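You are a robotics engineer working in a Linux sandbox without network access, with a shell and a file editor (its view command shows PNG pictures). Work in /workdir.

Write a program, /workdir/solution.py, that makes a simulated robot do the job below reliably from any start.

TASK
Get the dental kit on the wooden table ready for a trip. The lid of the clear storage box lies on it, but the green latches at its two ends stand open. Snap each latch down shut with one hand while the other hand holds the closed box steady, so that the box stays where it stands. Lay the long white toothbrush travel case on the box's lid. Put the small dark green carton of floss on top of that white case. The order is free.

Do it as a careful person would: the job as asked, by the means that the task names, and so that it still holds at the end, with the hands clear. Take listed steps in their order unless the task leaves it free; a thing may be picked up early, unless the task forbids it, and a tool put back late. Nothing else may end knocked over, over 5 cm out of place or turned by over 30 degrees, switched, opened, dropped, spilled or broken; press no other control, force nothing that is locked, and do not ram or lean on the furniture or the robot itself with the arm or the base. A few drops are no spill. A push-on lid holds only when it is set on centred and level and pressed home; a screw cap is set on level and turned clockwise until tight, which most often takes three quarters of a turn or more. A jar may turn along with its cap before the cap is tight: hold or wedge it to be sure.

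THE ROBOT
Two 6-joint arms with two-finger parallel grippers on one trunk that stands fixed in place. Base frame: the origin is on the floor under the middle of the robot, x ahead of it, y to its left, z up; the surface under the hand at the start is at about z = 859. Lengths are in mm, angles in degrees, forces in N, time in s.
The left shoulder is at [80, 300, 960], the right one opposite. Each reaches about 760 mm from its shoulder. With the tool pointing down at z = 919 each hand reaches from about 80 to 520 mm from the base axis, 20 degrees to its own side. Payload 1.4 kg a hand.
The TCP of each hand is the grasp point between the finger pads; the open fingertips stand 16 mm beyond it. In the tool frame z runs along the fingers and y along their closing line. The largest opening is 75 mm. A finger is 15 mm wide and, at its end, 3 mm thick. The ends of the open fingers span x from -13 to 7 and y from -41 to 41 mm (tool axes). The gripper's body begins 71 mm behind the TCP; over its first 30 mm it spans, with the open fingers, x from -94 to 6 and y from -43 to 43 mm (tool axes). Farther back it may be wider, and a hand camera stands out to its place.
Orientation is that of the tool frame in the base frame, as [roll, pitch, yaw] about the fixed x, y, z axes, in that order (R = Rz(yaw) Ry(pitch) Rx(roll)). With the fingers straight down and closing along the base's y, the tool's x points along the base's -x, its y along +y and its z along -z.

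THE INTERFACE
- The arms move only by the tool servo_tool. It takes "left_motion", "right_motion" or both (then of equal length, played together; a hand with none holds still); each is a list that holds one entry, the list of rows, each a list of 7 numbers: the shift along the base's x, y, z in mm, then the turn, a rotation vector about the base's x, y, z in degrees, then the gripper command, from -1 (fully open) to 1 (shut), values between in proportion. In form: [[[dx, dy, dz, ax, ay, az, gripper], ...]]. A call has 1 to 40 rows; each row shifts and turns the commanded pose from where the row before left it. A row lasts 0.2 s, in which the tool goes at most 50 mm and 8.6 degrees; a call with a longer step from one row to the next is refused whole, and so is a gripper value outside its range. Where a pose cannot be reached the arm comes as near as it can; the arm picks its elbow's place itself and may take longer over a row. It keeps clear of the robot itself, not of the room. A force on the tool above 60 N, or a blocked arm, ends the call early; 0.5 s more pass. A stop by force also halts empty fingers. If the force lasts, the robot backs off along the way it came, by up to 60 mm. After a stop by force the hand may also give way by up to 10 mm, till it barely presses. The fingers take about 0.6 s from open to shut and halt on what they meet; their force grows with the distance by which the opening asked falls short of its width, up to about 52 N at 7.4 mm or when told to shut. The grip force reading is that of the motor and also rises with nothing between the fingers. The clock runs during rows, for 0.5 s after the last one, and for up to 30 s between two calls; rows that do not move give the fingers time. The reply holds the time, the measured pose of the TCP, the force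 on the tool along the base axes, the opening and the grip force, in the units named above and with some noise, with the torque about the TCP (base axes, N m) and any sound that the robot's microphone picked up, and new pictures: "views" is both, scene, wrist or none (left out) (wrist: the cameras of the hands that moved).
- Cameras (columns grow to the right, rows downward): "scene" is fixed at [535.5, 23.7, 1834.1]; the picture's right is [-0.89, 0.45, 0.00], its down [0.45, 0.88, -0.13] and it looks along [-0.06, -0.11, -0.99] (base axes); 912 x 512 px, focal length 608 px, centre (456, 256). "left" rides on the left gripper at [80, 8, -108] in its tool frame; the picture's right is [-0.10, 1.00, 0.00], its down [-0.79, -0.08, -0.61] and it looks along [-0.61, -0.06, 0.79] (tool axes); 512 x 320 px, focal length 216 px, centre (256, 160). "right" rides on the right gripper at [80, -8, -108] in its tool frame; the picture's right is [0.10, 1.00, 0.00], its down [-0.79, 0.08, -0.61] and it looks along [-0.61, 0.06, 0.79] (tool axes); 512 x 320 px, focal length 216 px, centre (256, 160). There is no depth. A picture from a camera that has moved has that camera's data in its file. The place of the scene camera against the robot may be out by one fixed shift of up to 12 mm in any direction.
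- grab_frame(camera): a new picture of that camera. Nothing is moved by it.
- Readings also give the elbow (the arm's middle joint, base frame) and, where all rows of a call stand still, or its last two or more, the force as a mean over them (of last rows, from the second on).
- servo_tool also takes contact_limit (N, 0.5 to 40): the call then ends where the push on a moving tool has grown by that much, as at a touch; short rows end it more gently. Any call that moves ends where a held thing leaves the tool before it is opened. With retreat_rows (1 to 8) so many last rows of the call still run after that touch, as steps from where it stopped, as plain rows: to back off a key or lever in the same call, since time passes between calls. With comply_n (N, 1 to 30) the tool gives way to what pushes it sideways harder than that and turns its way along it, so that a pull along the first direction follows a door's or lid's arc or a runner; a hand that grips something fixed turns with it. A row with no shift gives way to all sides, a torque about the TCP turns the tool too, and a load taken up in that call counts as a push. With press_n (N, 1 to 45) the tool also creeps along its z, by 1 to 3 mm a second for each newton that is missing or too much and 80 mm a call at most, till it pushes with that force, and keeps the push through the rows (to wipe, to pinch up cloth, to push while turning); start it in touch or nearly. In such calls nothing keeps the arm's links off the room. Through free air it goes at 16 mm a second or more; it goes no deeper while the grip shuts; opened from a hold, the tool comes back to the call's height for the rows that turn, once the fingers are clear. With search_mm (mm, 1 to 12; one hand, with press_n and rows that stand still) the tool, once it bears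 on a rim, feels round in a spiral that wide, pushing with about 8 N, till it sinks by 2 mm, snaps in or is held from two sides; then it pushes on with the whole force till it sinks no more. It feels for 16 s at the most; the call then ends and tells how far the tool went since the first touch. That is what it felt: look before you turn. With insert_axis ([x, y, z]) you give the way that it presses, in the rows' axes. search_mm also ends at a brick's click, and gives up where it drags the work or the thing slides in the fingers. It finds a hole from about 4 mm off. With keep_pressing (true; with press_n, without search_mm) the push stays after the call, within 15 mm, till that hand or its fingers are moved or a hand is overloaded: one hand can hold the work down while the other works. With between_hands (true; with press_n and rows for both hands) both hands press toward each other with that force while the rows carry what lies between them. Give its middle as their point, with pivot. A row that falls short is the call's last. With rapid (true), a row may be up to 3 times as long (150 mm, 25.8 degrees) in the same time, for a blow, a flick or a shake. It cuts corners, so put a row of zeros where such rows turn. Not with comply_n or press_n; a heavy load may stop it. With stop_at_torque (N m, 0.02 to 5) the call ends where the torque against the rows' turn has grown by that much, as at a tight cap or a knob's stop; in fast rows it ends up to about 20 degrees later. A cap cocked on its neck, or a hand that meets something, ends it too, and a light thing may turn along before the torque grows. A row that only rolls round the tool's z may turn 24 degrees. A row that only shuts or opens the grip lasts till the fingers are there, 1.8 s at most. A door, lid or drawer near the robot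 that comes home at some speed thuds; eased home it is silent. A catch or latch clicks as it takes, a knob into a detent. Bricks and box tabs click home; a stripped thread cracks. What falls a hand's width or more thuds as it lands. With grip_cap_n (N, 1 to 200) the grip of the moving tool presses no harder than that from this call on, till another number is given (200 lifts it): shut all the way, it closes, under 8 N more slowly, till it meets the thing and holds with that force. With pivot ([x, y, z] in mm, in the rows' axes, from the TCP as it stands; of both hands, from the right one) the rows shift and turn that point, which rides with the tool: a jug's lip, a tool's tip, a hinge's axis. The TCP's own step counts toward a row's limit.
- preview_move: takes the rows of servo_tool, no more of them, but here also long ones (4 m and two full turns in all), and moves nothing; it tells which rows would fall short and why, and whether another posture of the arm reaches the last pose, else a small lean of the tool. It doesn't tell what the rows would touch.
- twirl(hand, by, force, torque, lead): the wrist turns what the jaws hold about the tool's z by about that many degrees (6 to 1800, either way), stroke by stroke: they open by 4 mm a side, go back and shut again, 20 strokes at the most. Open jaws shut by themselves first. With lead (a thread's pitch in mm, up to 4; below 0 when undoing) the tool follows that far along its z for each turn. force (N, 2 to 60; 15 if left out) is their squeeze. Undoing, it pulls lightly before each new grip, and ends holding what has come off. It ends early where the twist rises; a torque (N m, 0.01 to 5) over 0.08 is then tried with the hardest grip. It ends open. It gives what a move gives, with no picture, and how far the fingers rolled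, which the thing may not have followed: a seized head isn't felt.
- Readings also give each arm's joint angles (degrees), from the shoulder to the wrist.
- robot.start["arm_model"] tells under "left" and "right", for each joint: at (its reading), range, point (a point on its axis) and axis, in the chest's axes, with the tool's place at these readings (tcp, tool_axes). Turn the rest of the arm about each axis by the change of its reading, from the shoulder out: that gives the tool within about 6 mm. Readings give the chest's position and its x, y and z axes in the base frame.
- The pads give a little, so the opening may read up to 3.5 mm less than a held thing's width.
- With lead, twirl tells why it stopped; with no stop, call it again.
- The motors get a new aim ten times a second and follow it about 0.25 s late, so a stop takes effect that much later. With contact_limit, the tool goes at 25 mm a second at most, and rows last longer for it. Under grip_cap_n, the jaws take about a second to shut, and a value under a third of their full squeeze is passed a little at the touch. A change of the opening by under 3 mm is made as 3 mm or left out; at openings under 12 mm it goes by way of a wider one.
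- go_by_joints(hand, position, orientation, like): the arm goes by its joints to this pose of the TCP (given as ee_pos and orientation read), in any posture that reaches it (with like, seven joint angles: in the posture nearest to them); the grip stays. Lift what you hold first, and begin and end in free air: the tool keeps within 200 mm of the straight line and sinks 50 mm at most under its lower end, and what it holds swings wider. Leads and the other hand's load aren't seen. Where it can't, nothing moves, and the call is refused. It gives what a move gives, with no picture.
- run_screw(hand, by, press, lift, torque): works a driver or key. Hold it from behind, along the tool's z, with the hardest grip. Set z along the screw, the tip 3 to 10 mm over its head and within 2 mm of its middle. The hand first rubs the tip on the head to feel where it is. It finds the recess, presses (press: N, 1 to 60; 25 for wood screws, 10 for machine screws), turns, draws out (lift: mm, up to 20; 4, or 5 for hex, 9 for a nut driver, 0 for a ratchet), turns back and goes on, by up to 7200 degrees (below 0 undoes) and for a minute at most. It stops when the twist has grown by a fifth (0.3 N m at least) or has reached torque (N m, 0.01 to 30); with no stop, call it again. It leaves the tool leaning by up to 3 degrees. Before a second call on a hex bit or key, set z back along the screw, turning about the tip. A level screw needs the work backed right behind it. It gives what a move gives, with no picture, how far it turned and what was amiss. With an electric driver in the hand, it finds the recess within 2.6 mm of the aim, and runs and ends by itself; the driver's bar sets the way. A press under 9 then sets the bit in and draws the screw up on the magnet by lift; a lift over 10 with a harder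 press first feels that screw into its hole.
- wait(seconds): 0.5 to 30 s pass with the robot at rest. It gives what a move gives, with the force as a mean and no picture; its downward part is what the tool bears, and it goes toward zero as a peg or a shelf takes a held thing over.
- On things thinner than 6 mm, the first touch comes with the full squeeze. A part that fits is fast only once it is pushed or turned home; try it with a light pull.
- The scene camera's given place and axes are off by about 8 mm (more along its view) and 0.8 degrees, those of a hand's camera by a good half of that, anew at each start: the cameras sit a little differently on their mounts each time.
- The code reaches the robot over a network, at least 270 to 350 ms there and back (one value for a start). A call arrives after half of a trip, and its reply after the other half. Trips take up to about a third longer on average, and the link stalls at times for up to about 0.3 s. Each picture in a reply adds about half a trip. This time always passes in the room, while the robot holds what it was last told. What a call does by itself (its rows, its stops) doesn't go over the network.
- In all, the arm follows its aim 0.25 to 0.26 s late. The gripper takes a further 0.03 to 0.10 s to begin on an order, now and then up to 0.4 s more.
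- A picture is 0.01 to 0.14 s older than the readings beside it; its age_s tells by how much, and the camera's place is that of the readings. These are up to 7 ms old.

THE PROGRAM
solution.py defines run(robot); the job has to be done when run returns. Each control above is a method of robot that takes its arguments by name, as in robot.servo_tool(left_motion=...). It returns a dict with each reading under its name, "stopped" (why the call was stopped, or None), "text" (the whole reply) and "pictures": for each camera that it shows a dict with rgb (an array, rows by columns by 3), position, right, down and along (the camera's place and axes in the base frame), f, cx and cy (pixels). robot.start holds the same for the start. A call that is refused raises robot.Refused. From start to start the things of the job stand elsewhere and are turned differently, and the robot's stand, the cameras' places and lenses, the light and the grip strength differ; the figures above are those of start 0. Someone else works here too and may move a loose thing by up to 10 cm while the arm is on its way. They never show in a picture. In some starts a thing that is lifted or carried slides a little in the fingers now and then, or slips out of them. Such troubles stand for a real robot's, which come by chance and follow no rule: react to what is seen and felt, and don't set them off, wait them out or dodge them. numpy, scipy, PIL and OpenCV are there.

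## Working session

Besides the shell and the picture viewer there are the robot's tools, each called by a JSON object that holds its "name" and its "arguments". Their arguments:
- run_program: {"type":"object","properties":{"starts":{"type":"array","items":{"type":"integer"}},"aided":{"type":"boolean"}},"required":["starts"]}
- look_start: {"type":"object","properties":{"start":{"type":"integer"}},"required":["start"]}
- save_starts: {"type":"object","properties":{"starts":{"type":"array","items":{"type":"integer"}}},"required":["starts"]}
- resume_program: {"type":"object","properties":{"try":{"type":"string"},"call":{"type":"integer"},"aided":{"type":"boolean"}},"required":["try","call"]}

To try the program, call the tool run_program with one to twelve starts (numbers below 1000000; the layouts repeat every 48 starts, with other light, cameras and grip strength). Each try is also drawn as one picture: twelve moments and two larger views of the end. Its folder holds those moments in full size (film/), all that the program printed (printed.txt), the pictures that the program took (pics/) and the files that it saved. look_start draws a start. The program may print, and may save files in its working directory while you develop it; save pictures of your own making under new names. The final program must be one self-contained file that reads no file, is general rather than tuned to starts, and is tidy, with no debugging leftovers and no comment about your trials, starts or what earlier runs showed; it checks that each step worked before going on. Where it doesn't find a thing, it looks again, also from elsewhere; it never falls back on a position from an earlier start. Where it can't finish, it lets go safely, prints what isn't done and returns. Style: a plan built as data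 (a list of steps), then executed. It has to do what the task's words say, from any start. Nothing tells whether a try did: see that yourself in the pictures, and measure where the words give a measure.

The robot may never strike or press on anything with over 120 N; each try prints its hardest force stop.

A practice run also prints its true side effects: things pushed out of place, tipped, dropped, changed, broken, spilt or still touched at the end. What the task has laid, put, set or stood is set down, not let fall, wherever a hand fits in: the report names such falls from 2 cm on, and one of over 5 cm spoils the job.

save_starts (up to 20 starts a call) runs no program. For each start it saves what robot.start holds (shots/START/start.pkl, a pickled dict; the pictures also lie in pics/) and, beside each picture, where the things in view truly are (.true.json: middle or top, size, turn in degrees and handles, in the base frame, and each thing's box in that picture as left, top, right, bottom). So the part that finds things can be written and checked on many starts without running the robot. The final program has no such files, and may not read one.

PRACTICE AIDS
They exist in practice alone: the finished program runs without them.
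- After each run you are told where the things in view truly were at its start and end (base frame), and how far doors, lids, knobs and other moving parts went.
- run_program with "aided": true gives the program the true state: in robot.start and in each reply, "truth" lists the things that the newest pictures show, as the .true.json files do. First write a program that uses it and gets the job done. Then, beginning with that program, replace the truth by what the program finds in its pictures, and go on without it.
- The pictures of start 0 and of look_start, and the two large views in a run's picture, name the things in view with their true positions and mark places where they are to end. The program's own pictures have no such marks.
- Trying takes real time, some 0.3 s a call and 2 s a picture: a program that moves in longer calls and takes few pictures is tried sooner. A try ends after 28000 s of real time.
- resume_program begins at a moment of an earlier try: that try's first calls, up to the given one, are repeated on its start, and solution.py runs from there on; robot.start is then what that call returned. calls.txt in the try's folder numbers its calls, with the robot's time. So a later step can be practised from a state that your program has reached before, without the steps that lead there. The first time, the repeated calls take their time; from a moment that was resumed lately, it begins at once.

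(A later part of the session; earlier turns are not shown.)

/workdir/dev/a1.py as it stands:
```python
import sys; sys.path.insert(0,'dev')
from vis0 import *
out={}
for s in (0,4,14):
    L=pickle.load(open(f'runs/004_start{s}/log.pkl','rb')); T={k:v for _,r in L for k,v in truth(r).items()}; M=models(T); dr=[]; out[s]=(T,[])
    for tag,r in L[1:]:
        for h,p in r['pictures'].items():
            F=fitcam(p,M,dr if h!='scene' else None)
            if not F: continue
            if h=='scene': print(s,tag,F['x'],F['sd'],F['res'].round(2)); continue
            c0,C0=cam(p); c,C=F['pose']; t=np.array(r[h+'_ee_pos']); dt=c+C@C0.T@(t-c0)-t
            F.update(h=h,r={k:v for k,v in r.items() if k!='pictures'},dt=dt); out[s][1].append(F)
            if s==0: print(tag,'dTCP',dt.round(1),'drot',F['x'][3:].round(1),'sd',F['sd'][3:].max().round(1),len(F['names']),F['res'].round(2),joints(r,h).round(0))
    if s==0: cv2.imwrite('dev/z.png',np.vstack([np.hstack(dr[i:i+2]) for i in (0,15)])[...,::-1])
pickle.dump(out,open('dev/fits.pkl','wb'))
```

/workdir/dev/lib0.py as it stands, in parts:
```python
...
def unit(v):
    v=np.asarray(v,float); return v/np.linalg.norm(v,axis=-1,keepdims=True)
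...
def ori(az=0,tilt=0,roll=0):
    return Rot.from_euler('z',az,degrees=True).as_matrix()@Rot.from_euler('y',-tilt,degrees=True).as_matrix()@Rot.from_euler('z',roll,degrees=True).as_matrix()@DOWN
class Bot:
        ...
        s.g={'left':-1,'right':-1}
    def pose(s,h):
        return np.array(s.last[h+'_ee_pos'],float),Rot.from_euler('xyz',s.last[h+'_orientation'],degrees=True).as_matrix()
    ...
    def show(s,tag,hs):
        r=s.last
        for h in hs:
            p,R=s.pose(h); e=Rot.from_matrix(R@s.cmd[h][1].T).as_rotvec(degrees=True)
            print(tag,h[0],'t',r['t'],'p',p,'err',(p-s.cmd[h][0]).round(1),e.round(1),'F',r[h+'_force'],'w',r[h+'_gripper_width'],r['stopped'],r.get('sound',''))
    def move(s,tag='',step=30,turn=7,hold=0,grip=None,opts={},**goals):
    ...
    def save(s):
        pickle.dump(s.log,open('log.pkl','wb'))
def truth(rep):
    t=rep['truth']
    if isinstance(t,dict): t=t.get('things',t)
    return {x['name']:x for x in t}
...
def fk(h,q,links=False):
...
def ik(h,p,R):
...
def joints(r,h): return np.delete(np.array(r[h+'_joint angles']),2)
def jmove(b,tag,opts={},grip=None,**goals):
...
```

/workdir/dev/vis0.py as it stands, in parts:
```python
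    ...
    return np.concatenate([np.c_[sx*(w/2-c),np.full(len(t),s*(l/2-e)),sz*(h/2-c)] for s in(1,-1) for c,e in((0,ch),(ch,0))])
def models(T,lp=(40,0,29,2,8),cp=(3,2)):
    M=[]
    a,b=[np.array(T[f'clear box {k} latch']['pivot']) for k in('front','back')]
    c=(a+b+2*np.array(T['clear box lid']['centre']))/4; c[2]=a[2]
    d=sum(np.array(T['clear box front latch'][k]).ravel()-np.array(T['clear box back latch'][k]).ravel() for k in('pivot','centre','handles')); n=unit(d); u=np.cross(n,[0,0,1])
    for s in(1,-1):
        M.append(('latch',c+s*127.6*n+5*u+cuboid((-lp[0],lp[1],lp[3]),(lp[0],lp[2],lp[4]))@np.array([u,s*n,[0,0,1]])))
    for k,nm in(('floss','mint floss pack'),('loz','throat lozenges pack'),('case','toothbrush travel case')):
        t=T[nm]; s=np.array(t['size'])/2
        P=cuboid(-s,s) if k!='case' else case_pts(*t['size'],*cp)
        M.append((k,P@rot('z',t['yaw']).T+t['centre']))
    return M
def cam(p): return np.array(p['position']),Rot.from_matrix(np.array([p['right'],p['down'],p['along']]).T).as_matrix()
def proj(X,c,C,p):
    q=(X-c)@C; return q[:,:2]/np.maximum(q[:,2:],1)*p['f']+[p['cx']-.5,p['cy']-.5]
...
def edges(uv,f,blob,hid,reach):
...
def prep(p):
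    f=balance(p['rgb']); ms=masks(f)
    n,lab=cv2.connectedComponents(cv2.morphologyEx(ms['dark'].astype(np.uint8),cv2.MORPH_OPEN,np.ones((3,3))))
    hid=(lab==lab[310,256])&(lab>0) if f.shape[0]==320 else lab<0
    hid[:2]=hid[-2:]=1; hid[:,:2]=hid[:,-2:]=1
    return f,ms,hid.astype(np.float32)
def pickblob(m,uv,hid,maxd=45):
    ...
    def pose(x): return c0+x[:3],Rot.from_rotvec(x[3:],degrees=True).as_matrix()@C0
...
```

View /workdir/dev/z.png

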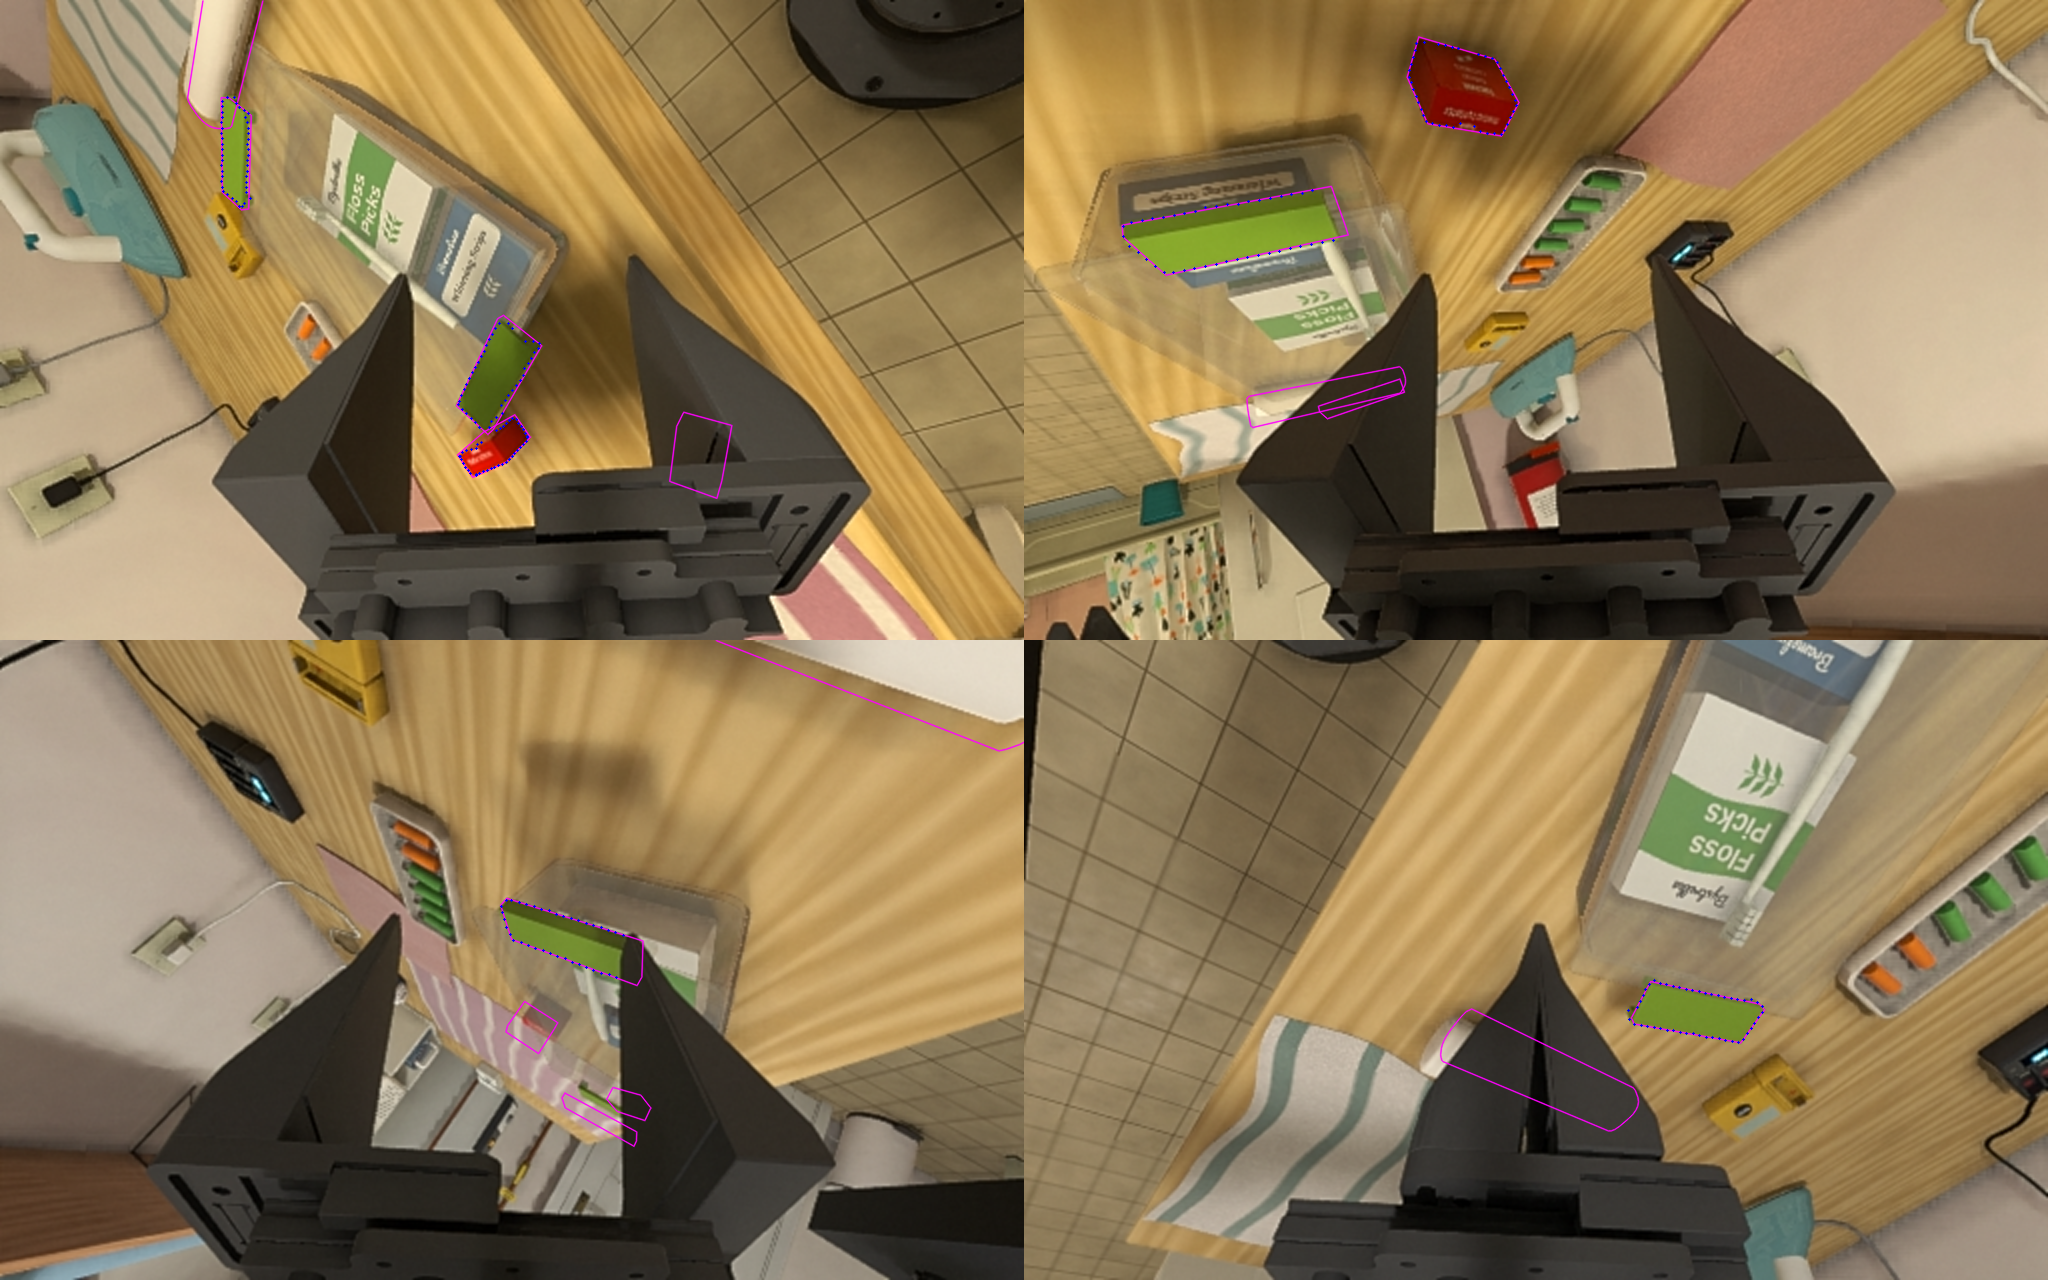

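```bash
cd /workdir && sed -i 's/def models(T,lp=(40,0,29,2,8),cp=(3,2))/def models(T,lp=(38,0,29,2,8,5),cp=(3,2))/; s/c+s\*127.6\*n+5\*u/c+s*127.6*n+lp[5]*u/' dev/vis0.py && python3 dev/a1.py >/dev/null && cat > dev/a2.py <<'E'
import sys; sys.path.insert(0,'dev')
from vis0 import *
out=pickle.load(open('dev/fits.pkl','rb'))
def resid(F,M,c,C):
    X3=np.concatenate([M[k][1][i]*(1-w[:,None])+M[k][1][j]*w[:,None] for k,(i,j,w,Q,N) in F['E']]); Q=np.concatenate([e[3] for _,e in F['E']]); N=np.concatenate([e[4] for _,e in F['E']])
    return ((proj(X3,c,C,F['p'])-Q)*N).sum(1)
def jac(fn,x,e=1e-3):
    r=fn(x); return r,np.stack([(fn(x+e*d)-r)/e for d in np.eye(len(x))],1)
g=np.array([38,0,29,2,8,5,3,2.])
for it in range(5):
    H=np.diag([0,0,0,0,1e4,0,.1,.1]); b=np.zeros(8)
    for s,(T,Fs) in out.items():
        Ms=[models(T,x[:6],x[6:]) for x in [g]+list(g+1e-3*np.eye(8))]
        for F in Fs:
            if len(F['names'])<2: continue
            c0,C0=cam(F['p']); pose=lambda x:(c0+x[:3],Rot.from_rotvec(x[3:],degrees=True).as_matrix()@C0)
            for k in range(2):
                r,J=jac(lambda x:resid(F,Ms[0],*pose(x)),F['x']); w=1/(1+(r/.5)**2); A=np.linalg.inv(J.T@(w[:,None]*J)+1e-4*np.eye(6)); F['x']=F['x']-A@J.T@(w*r)
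            r=resid(F,Ms[0],*pose(F['x'])); G=np.stack([(resid(F,M,*pose(F['x']))-r)/1e-3 for M in Ms[1:]],1); K=G.T@(w[:,None]*J)
            H+=G.T@(w[:,None]*G)-K@A@K.T; b+=G.T@(w*r)-K@A@J.T@(w*r); F['res']=np.median(abs(r))
    g=g-np.linalg.solve(H,b); print(g,np.median([F['res'] for T,Fs in out.values() for F in Fs]))
E
python3 dev/a2.py
```

```text
[38.15 -0.49 27.91  2.34  8.    4.99  2.93  2.31] 0.315312736327737
[38.23 -0.86 27.26  2.66  8.    4.98  2.92  2.54] 0.30934009529136797
[38.29 -1.18 26.8   2.99  8.    5.02  2.91  2.65] 0.3099156330183087
[38.34 -1.52 26.4   3.31  8.    5.06  2.91  2.74] 0.2869186300668018
[38.38 -1.84 26.05  3.58  8.    5.06  2.92  2.81] 0.2713817172916354
```

```bash
cd /workdir && cat > dev/a2.py <<'E'
import sys; sys.path.insert(0,'dev')
from vis0 import *
import vis0
out=pickle.load(open('dev/fits.pkl','rb'))
def pj(X,c,C,p,k):
    q=(X-c)@C; q=q[:,:2]/np.maximum(q[:,2:],1); return q*(1+k[0]/100+k[1]/100*(q*q).sum(1,keepdims=True))*p['f']+[p['cx']-.5,p['cy']-.5]
def resid(F,M,c,C,g):
    X3=np.concatenate([M[k][1][i]*(1-w[:,None])+M[k][1][j]*w[:,None] for k,(i,j,w,Q,N) in F['E']]); Q=np.concatenate([e[3] for _,e in F['E']]); N=np.concatenate([e[4] for _,e in F['E']])
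    return ((pj(X3,c,C,F['p'],g[9+2*F['ci']:])-Q)*N).sum(1)+g[8]
def jac(fn,x,e=1e-3):
    r=fn(x); return r,np.stack([(fn(x+e*d)-r)/e for d in np.eye(len(x))],1)
g=np.r_[38,-1,27,2,8,5,3,2.,0,np.zeros(12)]; n=len(g)
for si,(s,(T,Fs)) in enumerate(out.items()):
    for F in Fs: F['prep']=prep(F['p']); F['ci']=2*si+(F['h']=='right')
for it in range(14):
    H=np.diag(np.r_[0,0,0,0,1e4,0,.1,.1,.1,np.ones(12)]); b=np.zeros(n)
    for s,(T,Fs) in out.items():
        gs=[g]+list(g+1e-3*np.eye(n)); Ms=[models(T,x[:6],x[6:8]) for x in gs]
        for F in Fs:
            if len(F['names'])<2: continue
            c0,C0=cam(F['p']); pose=lambda x:(c0+x[:3],Rot.from_rotvec(x[3:],degrees=True).as_matrix()@C0)
            f,ms,hid=F['prep']
            if it%3==2:
                E=[]
                for k,_ in F['E']:
                    uv=pj(Ms[0][k][1],*pose(F['x']),F['p'],g[9+2*F['ci']:]); bl=pickblob(ms[Ms[0][k][0]],uv,hid,20)
                    if bl: E.append((k,edges(uv,f,bl[0],hid,3)))
                if E: F['E']=E
            for k in range(3):
                r,J=jac(lambda x:resid(F,Ms[0],*pose(x),g),F['x']); w=1/(1+(r/1.)**2); A=np.linalg.inv(J.T@(w[:,None]*J)+1e-4*np.eye(6)); F['x']=F['x']-A@J.T@(w*r)
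            F['pose']=pose(F['x']); F['info']=J.T@(w[:,None]*J)
            r=resid(F,Ms[0],*F['pose'],g); G=np.stack([(resid(F,M,*F['pose'],x)-r)/1e-3 for M,x in zip(Ms[1:],gs[1:])],1); K=G.T@(w[:,None]*J)
            H+=G.T@(w[:,None]*G)-K@A@K.T; b+=G.T@(w*r)-K@A@J.T@(w*r); F['res']=np.median(abs(r))
    g=g-np.linalg.solve(H,b)
    if it%3==1: print(g,np.median([F['res'] for T,Fs in out.values() for F in Fs]).round(3))
print(np.sqrt(np.diag(np.linalg.inv(H))))
for T,Fs in out.values():
    for F in Fs: del F['prep']
pickle.dump(out,open('dev/fits2.pkl','wb'))
E
python3 dev/a2.py
```

```text
[38.87 -1.98 26.73  1.46  8.    5.49  3.43  2.31 -0.65  0.27 -0.98 -0.17  0.16 -0.32 -1.69 -0.97 -0.22  0.52 -0.91 -0.03 -0.84] 0.297
[39.05 -2.42 26.25  1.47  7.99  5.73  3.52  2.68 -0.73  0.48 -0.96 -0.32 -0.15 -0.97 -2.01 -1.94 -0.07  0.61 -1.32 -0.13 -1.  ] 0.286
[39.09 -2.52 26.21  1.53  7.99  5.76  3.58  2.67 -0.74  0.53 -0.76 -0.16 -0.11 -1.23 -2.27 -2.12 -0.15  0.79 -1.28 -0.22 -1.07] 0.282
[39.11 -2.58 26.15  1.56  7.98  5.79  3.58  2.67 -0.75 -0.48 -0.69 -0.27 -0.11 -1.35 -2.24 -1.99 -0.04  0.87 -1.19 -0.22 -1.08] 0.275
[39.1  -2.65 26.09  1.58  7.98  5.8   3.61  2.61 -0.75 -0.96 -0.67 -0.18 -0.19 -1.27 -2.15 -1.94 -0.07  1.1  -1.15 -0.23 -1.07] 0.275
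[0.1  0.15 0.16 0.13 0.01 0.18 0.09 0.33 0.03 0.49 0.37 0.5  0.32 0.46 0.33 0.77 0.45 0.67 0.43 0.55 0.25]
```

```bash
cd /workdir && cat > dev/a3.py <<'E'
import sys; sys.path.insert(0,'dev')
from vis0 import *
out=pickle.load(open('dev/fits2.pkl','rb'))
F=out[0][1][1]; print(F['p']['rgb'][98:108,90].T, F['p']['rgb'][40,188:198].T)
def grav(h,q):
    # gravity torque per joint by virtual work
    def U(q):
        S,E,J,W,A,D,R=fk(h,q,True); return 9.81e-3*(1.47*(S[2]+E[2])/2+.98*(E[2]+J[2])/2+.47*(J[2]*.3+W[2]*.7)+.4*(W+R@[0,0,35])[2]+.5*(W+R@[0,0,100])[2])
    return np.array([-(U(q+d*.01)-U(q))/np.radians(.01) for d in np.eye(6)])
for s,(T,Fs) in out.items():
  for h in('left','right'):
    G=[F for F in Fs if F['h']==h and 'info' in F and F['res']<.6]
    for F in G:
        r=F['r']; q=joints(r,h); F['q']=q; F['g']=grav(h,q); p,R=fk(h,q); c0,C0=cam(F['p']); F['m']=(R.T@(c0-p),R.T@C0)
        S=np.linalg.inv(F['info']/1.5**2+1e-5*np.eye(6))+np.diag([1,1,1,.2,.2,.2])**2; F['W']=np.linalg.cholesky(np.linalg.inv(S)).T
    def err(x,F):
        p,R=fk(h,F['q']+x[:6]+x[12:18]*F['g']); c=p+R@(F['m'][0]+x[6:9]); C=R@Rot.from_rotvec(x[9:12],degrees=True).as_matrix()@F['m'][1]
        return np.r_[F['pose'][0]-c,Rot.from_matrix(F['pose'][1]@C.T).as_rotvec(degrees=True)]
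    for nm,sd in (('none',[1e-3]*6+[4]*3+[.5]*3+[1e-3]*6),('off',[3]*6+[4]*3+[.5]*3+[1e-3]*6),('off+sag',[3]*6+[4]*3+[.5]*3+[.3,.3,.3,1,1,1])):
        r=least_squares(lambda x:np.r_[np.concatenate([F['W']@err(x,F) for F in G]),x/sd],np.zeros(18),loss='soft_l1',f_scale=2)
        e=np.array([err(r.x,F) for F in G])
        print(s,h,len(G),nm,'chi',np.sqrt((r.fun[:-18]**2).mean()).round(2),'med',np.median(abs(e),0).round(1),*([r.x[:6].round(1),r.x[6:9].round(1)] if nm!='none' else []),r.x[12:] if nm=='off+sag' else '')
E
python3 dev/a3.py
```

```text
[[155 159  90  86 131  86  81  97  96  95]
 [133 141  78  78 125  83  85 108 111 112]
 [100 111  54  58 105  59  44  43  31  27]] [[107 110 111 114 119  87  82  88  87  89]
 [ 78  82  83  85  82  38  21  20  18  20]
 [ 35  39  40  44  47   9   0   0   0   0]]
0 left 12 none chi 1.87 med [2.3 2.7 1.9 0.4 0.6 0.3] 
0 left 12 off chi 1.56 med [3.7 3.5 1.7 0.6 0.4 0.3] [ 0.5 -0.2  0.4  0.   1.2  1. ] [-1.6 -0.2 -3.7] 
0 left 12 off+sag chi 1.52 med [4.  3.4 1.8 0.6 0.3 0.3] [ 0.5 -0.7  0.2  0.4  1.2  1. ] [-1.6  0.2 -3. ] [ 0.    0.04  0.03 -0.4   0.75  0.  ]
0 right 10 none chi 2.19 med [4.1 2.9 2.7 0.7 0.8 0.3] 
0 right 10 off chi 1.32 med [1.8 1.2 1.7 0.5 0.2 0.2] [-0.7  0.3 -0.   1.  -0.9  1.8] [3.4 0.7 3.3] 
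0 right 10 off+sag chi 1.19 med [1.6 0.9 1.7 0.3 0.4 0.3] [-0.6  1.4 -0.2  0.9 -0.7  1.8] [3.9 0.1 2.9] [-0.   -0.08 -0.09  0.72 -1.22  0.  ]
4 left 13 none chi 4.57 med [8.1 8.9 3.9 1.5 2.3 0.4] 
4 left 13 off chi 2.07 med [3.5 4.2 2.5 0.8 0.6 0.5] [ 1.4 -1.8  3.7 -5.   1.3 -2.1] [  4.2  -0.3 -10.6] 
4 left 13 off+sag chi 1.73 med [3.4 4.4 2.2 0.8 0.5 0.6] [ 1.6 -3.4  4.2 -5.1  1.5 -2. ] [  4.7   0.3 -14.1] [-0.    0.2   0.05 -1.85  0.6   0.  ]
4 right 5 none chi 2.26 med [5.1 2.5 1.9 0.3 0.9 0.8] 
4 right 5 off chi 1.44 med [2.2 2.4 2.1 0.3 0.7 0.2] [-0.8 -2.6  3.7 -3.1 -2.2 -0.8] [ 3.6  4.1 -0.1] 
4 right 5 off+sag chi 1.41 med [2.1 2.4 2.2 0.2 0.5 0.2] [-0.8 -3.6  3.3 -2.8 -2.3 -0.8] [3.4 3.9 0.3] [ 0.    0.11  0.06 -0.32  0.55  0.  ]
14 left 13 none chi 4.15 med [5.1 3.2 4.4 1.5 1.9 0.6] 
14 left 13 off chi 1.89 med [5.  2.2 2.2 0.8 0.6 0.3] [-0.4  2.6 -3.5  3.9  0.2 -1.7] [ 4.8  5.8 -0.6] 
14 left 13 off+sag chi 1.82 med [4.6 2.4 1.8 0.8 0.8 0.3] [-0.5  3.7 -3.5  3.6 -0.1 -1.8] [ 4.5  5.5 -1.1] [ 0.   -0.12  0.02  0.42 -1.69  0.  ]
14 right 10 none chi 4.15 med [3.1 4.2 2.6 1.  1.4 0.4] 
14 right 10 off chi 1.65 med [1.7 2.3 1.4 0.2 0.3 0.3] [-0.4  2.  -2.   2.5  0.4  0.6] [ 1.2 -3.5 -3.1] 
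14 right 10 off+sag chi 1.57 med [1.8 1.9 1.6 0.2 0.3 0.3] [-0.4  2.9 -2.5  2.2  0.4  0.6] [ 0.9 -3.6 -2. ] [ 0.   -0.12  0.07  0.63 -0.15  0.  ]
```

```bash
cd /workdir && python3 - <<'E'
s=open('dev/lib0.py').read()
s=s.replace("print(tag,h[0],","s.say(tag,h[0],").replace("    def pose(s,h):","    def say(s,*a): print(*a,file=open('log.txt','a'))\n    def pose(s,h):")
open('dev/lib0.py','w').write(s)
E
cat > dev/e3.py <<'E'
def run(robot):
    b=Bot(robot); Z=np.array([0,0,1.])
    def st(r):
        T=truth(r); ex=[l for l in r['text'].split('\n') if not l.startswith(('left_','right_','chest','t:','left joints','right joints'))]
        b.say('     ',[T[k]['now'] for k in T if 'latch' in k],[(T[k]['centre'],T[k]['yaw'],T[k]['tilt']) for k in ('clear storage box','clear box lid') if k in T],ex)
    try:
        b.move('up',left=([330,320,1020],ori(0,15)),right=([330,-320,1020],ori(0,15)),grip={'left':1,'right':1},opts=dict(views='scene'))
        T=truth(b.last); c=np.array(T['clear box lid']['centre'])
        for h,o,nm,off in (('left','right','front',np.array([-6,3,3.])),('right','left','back',np.array([-6,-6,-3.]))):
            pv=np.array(T[f'clear box {nm} latch']['pivot']); n=unit((pv-c)*[1,1,0]); u=np.cross(Z,n); s=1 if h=='left' else -1
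            Rh=ori(25*s,25,0); ph=c-n*50+Z*5-Rh[:,2]*16
            R=Rot.from_rotvec(u*25,degrees=True).as_matrix()@ori(14,25,0)
            tip=lambda r,z: pv+n*r+Z*z-R[:,2]*16-off
            jmove(b,'above',**{o:(ph+Z*25,Rh),h:(tip(20,35),R)},opts=dict(views='both'))
            st(b.move('touch',**{o:(ph-Z*30,Rh)},step=3,opts=dict(contact_limit=8)))
            b.cmd[o]=(b.pose(o)[0],Rh)
            st(b.move('zero',**{o:b.cmd[o]},hold=2))
            st(b.move('press',**{o:b.cmd[o]},hold=8,opts=dict(press_n=15,insert_axis=[0,0,-1],keep_pressing=True,views='scene')))
            for k,(r,z) in enumerate([(20,15),(20,8),(20,0),(20,-8),(20,-15),(20,-22),(15,-22),(10,-22),(5,-22),(0,-22),(-5,-22),(-10,-22),(-15,-22),(-20,-22),(-30,-22),(-40,-22)]):
                rep=b.move(f'{r},{z}',**{h:(tip(r,z),R)},step=4,opts=dict(views='both') if k in(2,5,8,12) else {}); st(rep)
            st(b.move('back',**{h:(tip(30,-15),R)},step=10,opts=dict(views='both')))
            st(b.move('up',**{h:(tip(30,50),R),o:(ph+Z*50,Rh)},step=10,opts=dict(views='both')))
        jmove(b,'park',opts=dict(views='scene'),left=([250,480,1050],ori(40,20)),right=([250,-480,1050],ori(-40,20)))
    finally:
        b.save()
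E
cat dev/lib0.py dev/e3.py > solution.py
```

```text
(no output)
```

{"name": "run_program", "arguments": {"starts": [0], "aided": true}}

```text
start 0: the program ran to its end; ended at 77 s after 46 calls; force stops 0; side effects: none; picture: runs/005_start0/film.png
truly, at the start (base frame, mm): clear storage box middle [530.0, -64.0, 894.0], turned -166.0 degrees; clear box front latch middle [501.0, 75.0, 941.0], turned to 90.0 degrees (shut 0.0, open 90.0); clear box back latch middle [568.0, -200.0, 941.0], turned to 90.0 degrees (shut 0.0, open 90.0); toothbrush travel case middle [553.0, -347.0, 875.0], turned 84.0 degrees; clear box lid middle [530.0, -64.0, 935.0], turned -166.0 degrees; mint floss pack middle [471.0, 200.0, 868.0], turned -138.0 degrees; floss picks box middle [539.0, -103.0, 878.0], turned -166.0 degrees; toothbrush middle [562.0, -69.0, 901.0], turned -166.0 degrees; throat lozenges pack middle [620.0, 112.0, 878.0], turned 173.0 degrees; whitening strips box middle [499.0, 0.0, 878.0], turned -166.0 degrees; guest towel middle [588.0, -559.0, 859.0], its own corners [[351.0, -373.0, 860.0], [311.0, -662.0, 862.0], [808.0, -734.0, 860.0], [848.0, -445.0, 860.0]], 100% lying open; battery tester button middle [753.0, -289.0, 879.0], slid to -0.0 (shut 0.0, open 2.0); cotton scarf middle [708.0, 484.0, 859.0], its own corners [[485.0, 765.0, 860.0], [434.0, 271.0, 861.0], [929.0, 207.0, 860.0], [980.0, 701.0, 860.0]], 100% lying open; battery tester middle [771.0, -279.0, 870.0], turned -105.0 degrees; rechargeable battery middle [763.0, -125.0, 870.0], turned -93.0 degrees; rechargeable battery middle [767.0, -94.0, 870.0], turned -97.0 degrees
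truly, at the end (base frame, mm): clear storage box middle [569.0, -92.0, 894.0], turned -175.0 degrees; clear box front latch middle [563.0, 44.0, 923.0], turned to 9.9 degrees (shut 0.0, open 90.0); clear box back latch middle [586.0, -232.0, 941.0], turned to 90.0 degrees (shut 0.0, open 90.0); toothbrush travel case middle [553.0, -347.0, 875.0], turned 84.0 degrees; clear box lid middle [569.0, -92.0, 935.0], turned -175.0 degrees; mint floss pack middle [471.0, 200.0, 868.0], turned -138.0 degrees; guest towel middle [588.0, -559.0, 859.0], its own corners [[351.0, -373.0, 860.0], [311.0, -662.0, 862.0], [808.0, -734.0, 860.0], [848.0, -445.0, 860.0]], 100% lying open
truly, parts that move: clear box front latch turns from 0 (shut) to 90 (open) degrees: 90 at the start, 7.5 to 90 on the way, 9.9 at the end; clear box back latch turns from 0 (shut) to 90 (open) degrees: 90 at the start, 90 to 90 on the way, 90 at the end; battery tester button slides from 0 (shut) to 2 (open) mm: -0 at the start, -0 to -0 on the way, -0 at the end
```

```bash
cd /workdir && cat runs/005_start0/log.txt | sed 's/\.0\b//g; s/  */ /g' | cut -c1-330
```

```text
up l t 1.9 p [ 331.7 322. 1016.8] err [ 1.7 2. -3.2] [0.2 0.6 0.2] F [-1, -0.9, -1.5] w 0 None 
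up r t 1.9 p [ 327.6 -319.3 1015.8] err [-2.4 0.7 -4.2] [-0.2 1. -0.1] F [3.9, 0.1, -0.1] w 0 None 
above r t 4.6 p [ 533.1 -115.2 985.1] err [-2.9 0.2 5.6] [ 0.2 -0.6 -0.1] F [-7, -2.4, -3.3] w 0 None 
above l t 4.6 p [490.5 82.7 983.4] err [-1.6 2. 2.3] [ 0.3 0.2 -0.1] F [-2.2, 0.2, -0.8] w 0 None 
touch r t 6.4 p [ 534.2 -115.4 987.4] err [-1.8 -0. 62.9] [ 0.2 -0.6 -0.2] F [-6.9, -1.7, -2.5] w 0 stopped in row 3 (right hand): the force on the tool changed by as much as was asked; the commanded pose now lies on the row's line, as far along as the tool got 
 [90, 90] [([530, -64, 894], -166, 0), ([530, -64, 935], -166, 0)] ["stopped in row 3 (right hand): the force on the tool changed by as much as was asked; the commanded pose now lies on the row's line, as far along as the tool got"]
zero r t 7.8 p [ 533.9 -115.6 988.6] err [-0.3 -0.2 1.2] [ 0.1 -0.4 -0.2] F [-7.1, -3.4, -3.7] w 0 None 
 [90, 90] [([530, -64, 894], -166, 0), ([530, -64, 935], -166, 0)] []
press r t 10.4 p [ 533.4 -115.8 960.3] err [ -0.8 -0.4 -27.1] [ 0.6 -1.5 -0.2] F [2.7, 0.6, 9] w 0 None 
 [90, 90] [([530, -64, 894], -166, 0), ([530, -64, 935], -166, 0)] []
20,15 l t 12.4 p [490.6 83.4 967.5] err [-1.5 2.7 6.4] [ 0.3 -0.1 0. ] F [3, -0.2, 2.9] w 0 None 
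 [90, 90] [([530, -64, 894], -166, 0), ([530, -64, 935], -166, 0)] []
20,8 l t 13.7 p [491.1 82.9 961.1] err [-1. 2.2 7. ] [ 0.2 -0.2 -0. ] F [1.1, 0.1, 2.2] w 0 None 
 [90, 90] [([530, -64, 894], -166, 0), ([530, -64, 935], -166, 0)] []
20,0 l t 14.9 p [490.9 83.7 955.8] err [-1.2 3. 9.7] [ 0.3 -0.3 0.1] F [1.4, -0.1, 2.4] w 0 None 
 [76.2, 90] [([530, -64, 894], -166, 0), ([530, -64, 935], -166, 0)] []
20,-8 l t 16.4 p [490.9 83.5 949. ] err [-1.2 2.8 10.9] [ 0.3 -0.5 0.1] F [-0.1, 0.8, 2.7] w 0 None 
 [57.4, 90] [([530, -64, 894], -166, 0), ([530, -64, 935], -166, 0)] []
20,-15 l t 17.6 p [491.8 83.5 942. ] err [-0.3 2.8 10.9] [ 0.1 -0.6 0.1] F [2.8, -1.6, 3.4] w 0 None 
 [36.4, 90] [([531, -64, 894], -166, 0), ([531, -64, 935], -166, 0)] []
20,-22 l t 18.8 p [491. 83.3 933. ] err [-1.1 2.6 8.9] [ 0.2 -0.4 0.1] F [0.4, 0.7, 1.4] w 0 None 
 [25, 90] [([531, -64, 894], -166, 0), ([531, -64, 935], -166, 0)] []
15,-22 l t 20.2 p [489.5 81.1 926.4] err [-3.8 5.2 2.3] [ 0.5 0.4 -0.1] F [0.6, 1.4, -1.1] w 0 None 
 [24.4, 90] [([531, -64, 894], -166, 0), ([531, -64, 935], -166, 0)] []
10,-22 l t 21.5 p [490.4 78.4 924.4] err [-4.1 7.4 0.3] [ 0.8 0.7 -0. ] F [-9.1, 4.4, -1.4] w 0 None 
 [17.6, 90] [([531, -64, 894], -166, 0), ([531, -64, 935], -166, 0)] []
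5,-22 l t 22.7 p [491. 75.2 922.7] err [-4.7 9. -1.4] [1.2 0.8 0.1] F [-5.2, 3.4, -1.7] w 0 None 
 [9.7, 90] [([531, -64, 894], -166, 0), ([531, -64, 935], -166, 0)] []
0,-22 l t 24.2 p [491.3 74.5 922.6] err [-5.7 13.2 -1.5] [1.9 1.3 0.4] F [-5.9, 4.9, -1.5] w 0 None 
 [9.3, 90] [([531, -64, 894], -166, 0), ([531, -64, 935], -166, 0)] []
-5,-22 l t 25.4 p [491.4 73.6 922.5] err [-6.8 17.1 -1.6] [2.5 1.4 0.7] F [-5.7, 5.7, 0.8] w 0 None 
 [8.7, 90] [([531, -64, 894], -166, 0), ([531, -64, 935], -166, 0)] []
-10,-22 l t 26.6 p [491.6 73.1 922.4] err [-7.8 21.5 -1.7] [3.2 1.7 0.9] F [-6.4, 6.2, 0.6] w 0 None 
 [8.4, 90] [([532, -64, 894], -166, 0), ([532, -64, 935], -166, 0)] []
-15,-22 l t 27.9 p [491.7 72.5 922.4] err [-8.9 25.7 -1.7] [3.9 1.9 1.3] F [-10.5, 9.8, -0.5] w 0 None 
 [7.9, 90] [([532, -64, 894], -166, 0), ([532, -64, 935], -166, 0)] []
-20,-22 l t 29.4 p [493.3 71.1 922.3] err [-8.5 29.2 -1.8] [4.4 1.8 1.5] F [-6.7, 8.4, 2.1] w 0 None 
 [7.8, 90] [([533, -65, 894], -166, 0), ([533, -65, 935], -166, 0)] []
-30,-22 l t 30.8 p [498.7 64.2 922.7] err [-5.5 32. -1.4] [4.9 1.8 1.9] F [-6.2, 8.5, 0.9] w 0 None 
 [7.9, 90] [([540, -71, 894], -166, 0), ([540, -71, 935], -166, 0)] []
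-40,-22 l t 32.1 p [502.7 58.8 922.5] err [-4. 36.3 -1.6] [5.5 1.7 2.4] F [-8.9, 10.4, 0.3] w 0 None 
 [7.5, 90] [([544, -76, 894], -166, 0), ([544, -76, 935], -166, 0)] []
back l t 34.5 p [487.8 92.1 928.3] err [-1.9 1.7 -2.8] [0.8 1. 0.1] F [6, -4, 0.5] w 0 None 
 [9.9, 90] [([544, -76, 894], -166, 0), ([544, -76, 935], -166, 0)] []
up l t 37 p [488. 92.8 989.8] err [-1.7 2.4 -6.3] [0.8 1. 0.2] F [-5.1, 1, -4.1] w 0 None 
up r t 37 p [ 546.1 -124.5 960.5] err [ 10.1 -9.1 -44. ] [-0.5 -4.1 -1.4] F [-8.8, -3.9, -0.8] w 0 None 
 [9.9, 90] [([544, -76, 894], -166, 0), ([544, -76, 935], -166, 0)] []
above l t 39.7 p [497.2 -1.1 978.4] err [-14.9 11.4 -1.1] [-0.7 -0.4 0.4] F [1.9, -1.6, 2.1] w 0 None 
above r t 39.7 p [ 567.4 -186.8 955.1] err [ 1.8 22.2 -32. ] [ 5. -3.7 2.4] F [-4.5, 2.7, 5.1] w 0 None 
touch l t 41.5 p [497.6 -1.2 971.5] err [-14.5 11.3 47. ] [-0.4 0.1 0.4] F [-1.7, 1.3, -0.6] w 0 stopped in row 3 (left hand): the force on the tool changed by as much as was asked; the commanded pose now lies on the row's line, as far along as the tool got 
 [10, 90] [([561, -121, 894], -165, 0), ([561, -121, 935], -165, 0)] ["stopped in row 3 (left hand): the force on the tool changed by as much as was asked; the commanded pose now lies on the row's line, as far along as the tool got"]
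zero l t 42.9 p [497.6 -1.2 971.6] err [0. 0. 0.1] [-0.4 0.1 0.4] F [-1.2, 0.9, -0.7] w 0 None 
 [10, 90] [([561, -121, 894], -165, 0), ([561, -121, 935], -165, 0)] []
press l t 45.5 p [ 4.965e+02 -7.000e-01 9.576e+02] err [ -1.1 0.5 -13.9] [-1.5 -1.8 0.1] F [2.2, -1.3, 10.7] w 0 None 
 [9.6, 90] [([561, -121, 894], -165, 0), ([561, -121, 935], -165, 0)] []
20,15 r t 47.5 p [ 568. -182.8 956.3] err [ 2.4 26.2 -10.8] [ 7.2 -5.1 3. ] F [6.3, -2.2, 8.3] w 0 None 
 [9.4, 90] [([561, -121, 894], -165, 0), ([561, -121, 935], -165, 0)] []
20,8 r t 48.6 p [ 567.9 -182.8 955.8] err [ 2.3 26.2 -4.3] [ 7.6 -5.9 3. ] F [4.2, -2.3, 8.7] w 0 None 
 [9.4, 90] [([562, -121, 894], -165, 0), ([562, -121, 935], -165, 0)] []
20,0 r t 49.8 p [ 568.3 -183.2 954.8] err [ 2.7 25.8 2.7] [ 8.6 -6. 3. ] F [5, -2.7, 10.5] w 0 None 
 [9.4, 90] [([562, -121, 894], -165, 0), ([562, -121, 935], -165, 0)] []
20,-8 r t 51.3 p [ 568.5 -183.2 954.3] err [ 2.9 25.8 10.2] [ 8.9 -6.2 2.9] F [3.8, -3.1, 12.2] w 0 None 
 [9.4, 90] [([562, -121, 894], -165, 0), ([562, -121, 935], -165, 0)] []
20,-15 r t 52.5 p [ 578.8 -178.1 954.6] err [13.2 30.9 17.5] [ 9.5 -9.7 3.6] F [2.1, -1.7, 9.1] w 0 None 
 [9.4, 90] [([562, -121, 894], -165, 0), ([562, -121, 935], -165, 0)] []
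20,-22 r t 53.7 p [ 581.9 -176.2 954. ] err [16.3 32.8 23.9] [ 10.2 -10.7 3.9] F [1.7, -1.3, 11.6] w 0 None 
 [9.4, 90] [([563, -121, 894], -165, 0), ([563, -121, 935], -165, 0)] []
15,-22 r t 55.2 p [ 583.7 -173.7 954. ] err [19.3 30.5 23.9] [ 10.4 -11.5 3.7] F [2.8, -2.2, 11.4] w 0 None 
 [9.4, 90] [([563, -121, 894], -165, 0), ([563, -121, 935], -165, 0)] []
10,-22 r t 56.4 p [ 585.4 -169.6 954.1] err [22.2 29.7 24. ] [ 10.3 -12. 3.7] F [3, -3, 11.5] w 0 None 
 [9.4, 90] [([563, -121, 894], -165, 0), ([563, -121, 935], -165, 0)] []
5,-22 r t 57.6 p [ 586.6 -166.8 954.5] err [24.5 27.6 24.4] [ 10.2 -12.5 3.6] F [2.1, -3, 10.6] w 0 None 
 [9.4, 90] [([563, -121, 894], -165, 0), ([563, -121, 935], -165, 0)] []
0,-22 r t 59.1 p [ 587.2 -163. 954.8] err [26.3 26.6 24.7] [ 9.8 -13.2 3.5] F [4.5, -2.6, 10.9] w 0 None 
 [9.4, 90] [([563, -121, 894], -165, 0), ([563, -121, 935], -165, 0)] []
-5,-22 r t 60.3 p [ 587.8 -159.2 954.8] err [28.1 25.5 24.7] [ 9.5 -13.6 3.4] F [0.5, -1.7, 9.3] w 0 None 
 [9.4, 90] [([563, -121, 894], -165, 0), ([563, -121, 935], -165, 0)] []
-10,-22 r t 61.5 p [ 587.8 -154.8 955. ] err [29.3 25.1 24.9] [ 9.5 -13.6 3.3] F [1.2, -2.6, 9.5] w 0 None 
 [9.4, 90] [([563, -121, 894], -165, 0), ([563, -121, 935], -165, 0)] []
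-15,-22 r t 62.7 p [ 588. -151.1 955.1] err [30.6 23.9 25. ] [ 9.4 -13.7 3.2] F [2, -2, 9.8] w 0 None 
 [9.4, 90] [([563, -121, 894], -165, 0), ([563, -121, 935], -165, 0)] []
-20,-22 r t 64.2 p [ 587.8 -146. 955.5] err [31.6 24.1 25.4] [ 9.4 -14.1 3.2] F [4.1, -1, 8.8] w 0 None 
 [9.5, 90] [([564, -121, 894], -165, 0), ([564, -121, 935], -165, 0)] []
-30,-22 r t 65.6 p [ 585. -132.3 955.5] err [31.2 28.1 25.4] [ 9.6 -14.3 3.5] F [3.8, -1.9, 9.2] w 0 None 
 [9.5, 90] [([564, -121, 894], -165, 0), ([564, -121, 935], -165, 0)] []
-40,-22 r t 67 p [ 583.7 -124. 955.7] err [32.2 26.7 25.6] [ 9.5 -14.4 3.2] F [-0.3, -2.6, 8.4] w 0 None 
 [9.5, 90] [([564, -121, 894], -165, 0), ([564, -121, 935], -165, 0)] []
back r t 69.4 p [ 585.1 -181.2 954.3] err [17.2 37.5 17.2] [ 9.7 -10.9 3.9] F [-7.5, 0.4, 5.1] w 0 None 
 [9.5, 90] [([564, -121, 894], -165, 0), ([564, -121, 935], -165, 0)] []
up r t 71.9 p [ 568.6 -193.7 977. ] err [ 0.7 25. -25.1] [ 5.9 -4.2 2.6] F [-10.1, 1.5, -3.4] w 0 None 
up l t 71.9 p [508.1 -6.7 958.1] err [ -4. 5.8 -46.4] [-0. -0.9 0.2] F [-4.2, 3.6, 3.1] w 0 None 
 [9.7, 90] [([569, -128, 894], -167, 0), ([569, -128, 935], -167, 0)] ["left hand out of reach, approached as far as the arm can: row 7 (row 7: the arm can't take that pose from this posture; short by 4 mm and 0 degrees)"]
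park l t 77.1 p [ 269. 465.4 1003. ] err [ 19. -14.6 -47. ] [0.2 0.7 0. ] F [2.8, 1.1, 2.1] w 0 None 
park r t 77.1 p [ 256.8 -455.7 1021.7] err [ 6.8 24.3 -28.3] [ 1.6 -5.3 4.1] F [1.7, -1.4, 1.8] w 0 None 
```

```bash
cd /workdir && cat >> dev/lib0.py <<'E'
def jacob(h,q,pt=(0,0,0)):
    P,R=fk(h,np.vstack([q,q+.01*np.eye(6)])); P=P+R@np.array(pt,float)
    return np.vstack([(P[1:]-P[0]).T/1000,Rot.from_matrix(R[1:]@R[0].T).as_rotvec().T])/np.radians(.01)
E
cat > dev/a4.py <<'E'
import sys,re; sys.path.insert(0,'dev')
from lib0 import *
np.set_printoptions(suppress=True,precision=2,linewidth=220)
for d,mx in (('005_start0',26),('004_start0',99),('004_start4',99),('004_start14',99)):
    L=pickle.load(open(f'runs/{d}/log.pkl','rb')); byt={r['t']:r for _,r in L if 't' in r}
    DQ=[];TA=[]
    for l in [l for l in open(f'runs/{d}/log.txt') if ' err ' in l][:mx]:
        m=re.match(r'\S+ (\w) t (\S+) p \[(.*?)\] err \[(.*?)\] \[(.*?)\]',l); h={'l':'left','r':'right'}[m[1]]; r=byt[float(m[2])]
        e,er=[np.array(x.split(),float) for x in (m[4],m[5])]
        p=np.array(r[h+'_ee_pos']);R=Rot.from_euler('xyz',r[h+'_orientation'],degrees=True).as_matrix()
        q=ik(h,p,R); qc=ik(h,p-e,Rot.from_rotvec(-er,degrees=True).as_matrix()@R)
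        DQ.append(q-qc); TA.append(jacob(h,q).T@np.r_[r[h+'_force'],r[h+'_torque']])
    DQ=np.array(DQ);TA=np.array(TA)
    if mx<99:
        for a,b in list(zip(DQ,TA))[13:]: print(a,b)
    print(d,'kp',(TA*np.radians(DQ)).sum(0)/(np.radians(DQ)**2).sum(0),'corr',np.array([np.corrcoef(DQ[:,j],TA[:,j])[0,1] for j in range(6)]),'\n  dq min',DQ.min(0),'max',DQ.max(0))
E
python3 dev/a4.py
```

```text
[-0.36 -0.9   0.46  1.03 -0.01 -0.56] [-0.65  0.55  0.43  0.16  0.25 -0.14]
[-0.54 -0.78  0.57  1.2   0.08 -0.71] [ 0.13  0.93  3.19  2.26 -0.07 -0.31]
[-0.56 -0.8   0.85  1.2   0.39 -0.82] [-0.22  1.02  2.28  1.51  0.02 -0.26]
[-0.81 -0.88  0.63  2.25  0.78 -1.01] [-0.68  0.96  2.53  1.75  0.18 -0.35]
[-0.99 -1.26  1.01  2.58  1.26 -1.18] [-1.11 -0.05  1.82  1.61  0.28 -0.31]
[-1.23 -1.47  1.07  3.31  1.65 -1.48] [-1.12  0.1   2.15  1.86  0.27 -0.37]
[-1.4  -1.79  1.31  3.87  2.22 -1.57] [-1.75  0.66  3.79  2.99  0.51 -0.58]
[-1.61 -1.99  1.55  3.96  2.62 -1.83] [-2.01 -0.54  1.96  2.01  0.52 -0.43]
[-1.84 -1.6   0.77  4.59  3.04 -1.9 ] [-2.21 -0.07  2.17  1.99  0.69 -0.46]
[-2.1  -1.68  0.86  4.79  3.62 -1.97] [-2.37  0.26  3.14  2.72  0.69 -0.57]
[ 0.03  0.47 -0.61  1.37  0.4  -0.1 ] [ 0.37 -0.35 -2.   -1.48 -0.04  0.29]
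[-0.05  0.46  0.22  0.55  0.4  -0.09] [ 0.55  1.65  2.51  1.48 -0.06 -0.11]
[ -0.67 -10.28  29.82 -23.2    2.03  -0.21] [-0.47  0.37  2.17  2.26  0.24  0.07]
005_start0 kp [62.44  7.03  0.56  2.25 10.99 15.13] corr [ 0.92  0.29 -0.05  0.11  0.91  0.89] 
  dq min [ -2.1  -10.28 -17.7  -23.2   -0.01  -1.97] max [ 0.28  1.94 29.82 15.12  3.62  0.3 ]Traceback (most recent call last):
  File "/workdir/dev/a4.py", line 7, in <module>
    for l in [l for l in open(f'runs/{d}/log.txt') if ' err ' in l][:mx]:
                         ~~~~^^^^^^^^^^^^^^^^^^^^^
FileNotFoundError: [Errno 2] No such file or directory: 'runs/004_start0/log.txt'
```

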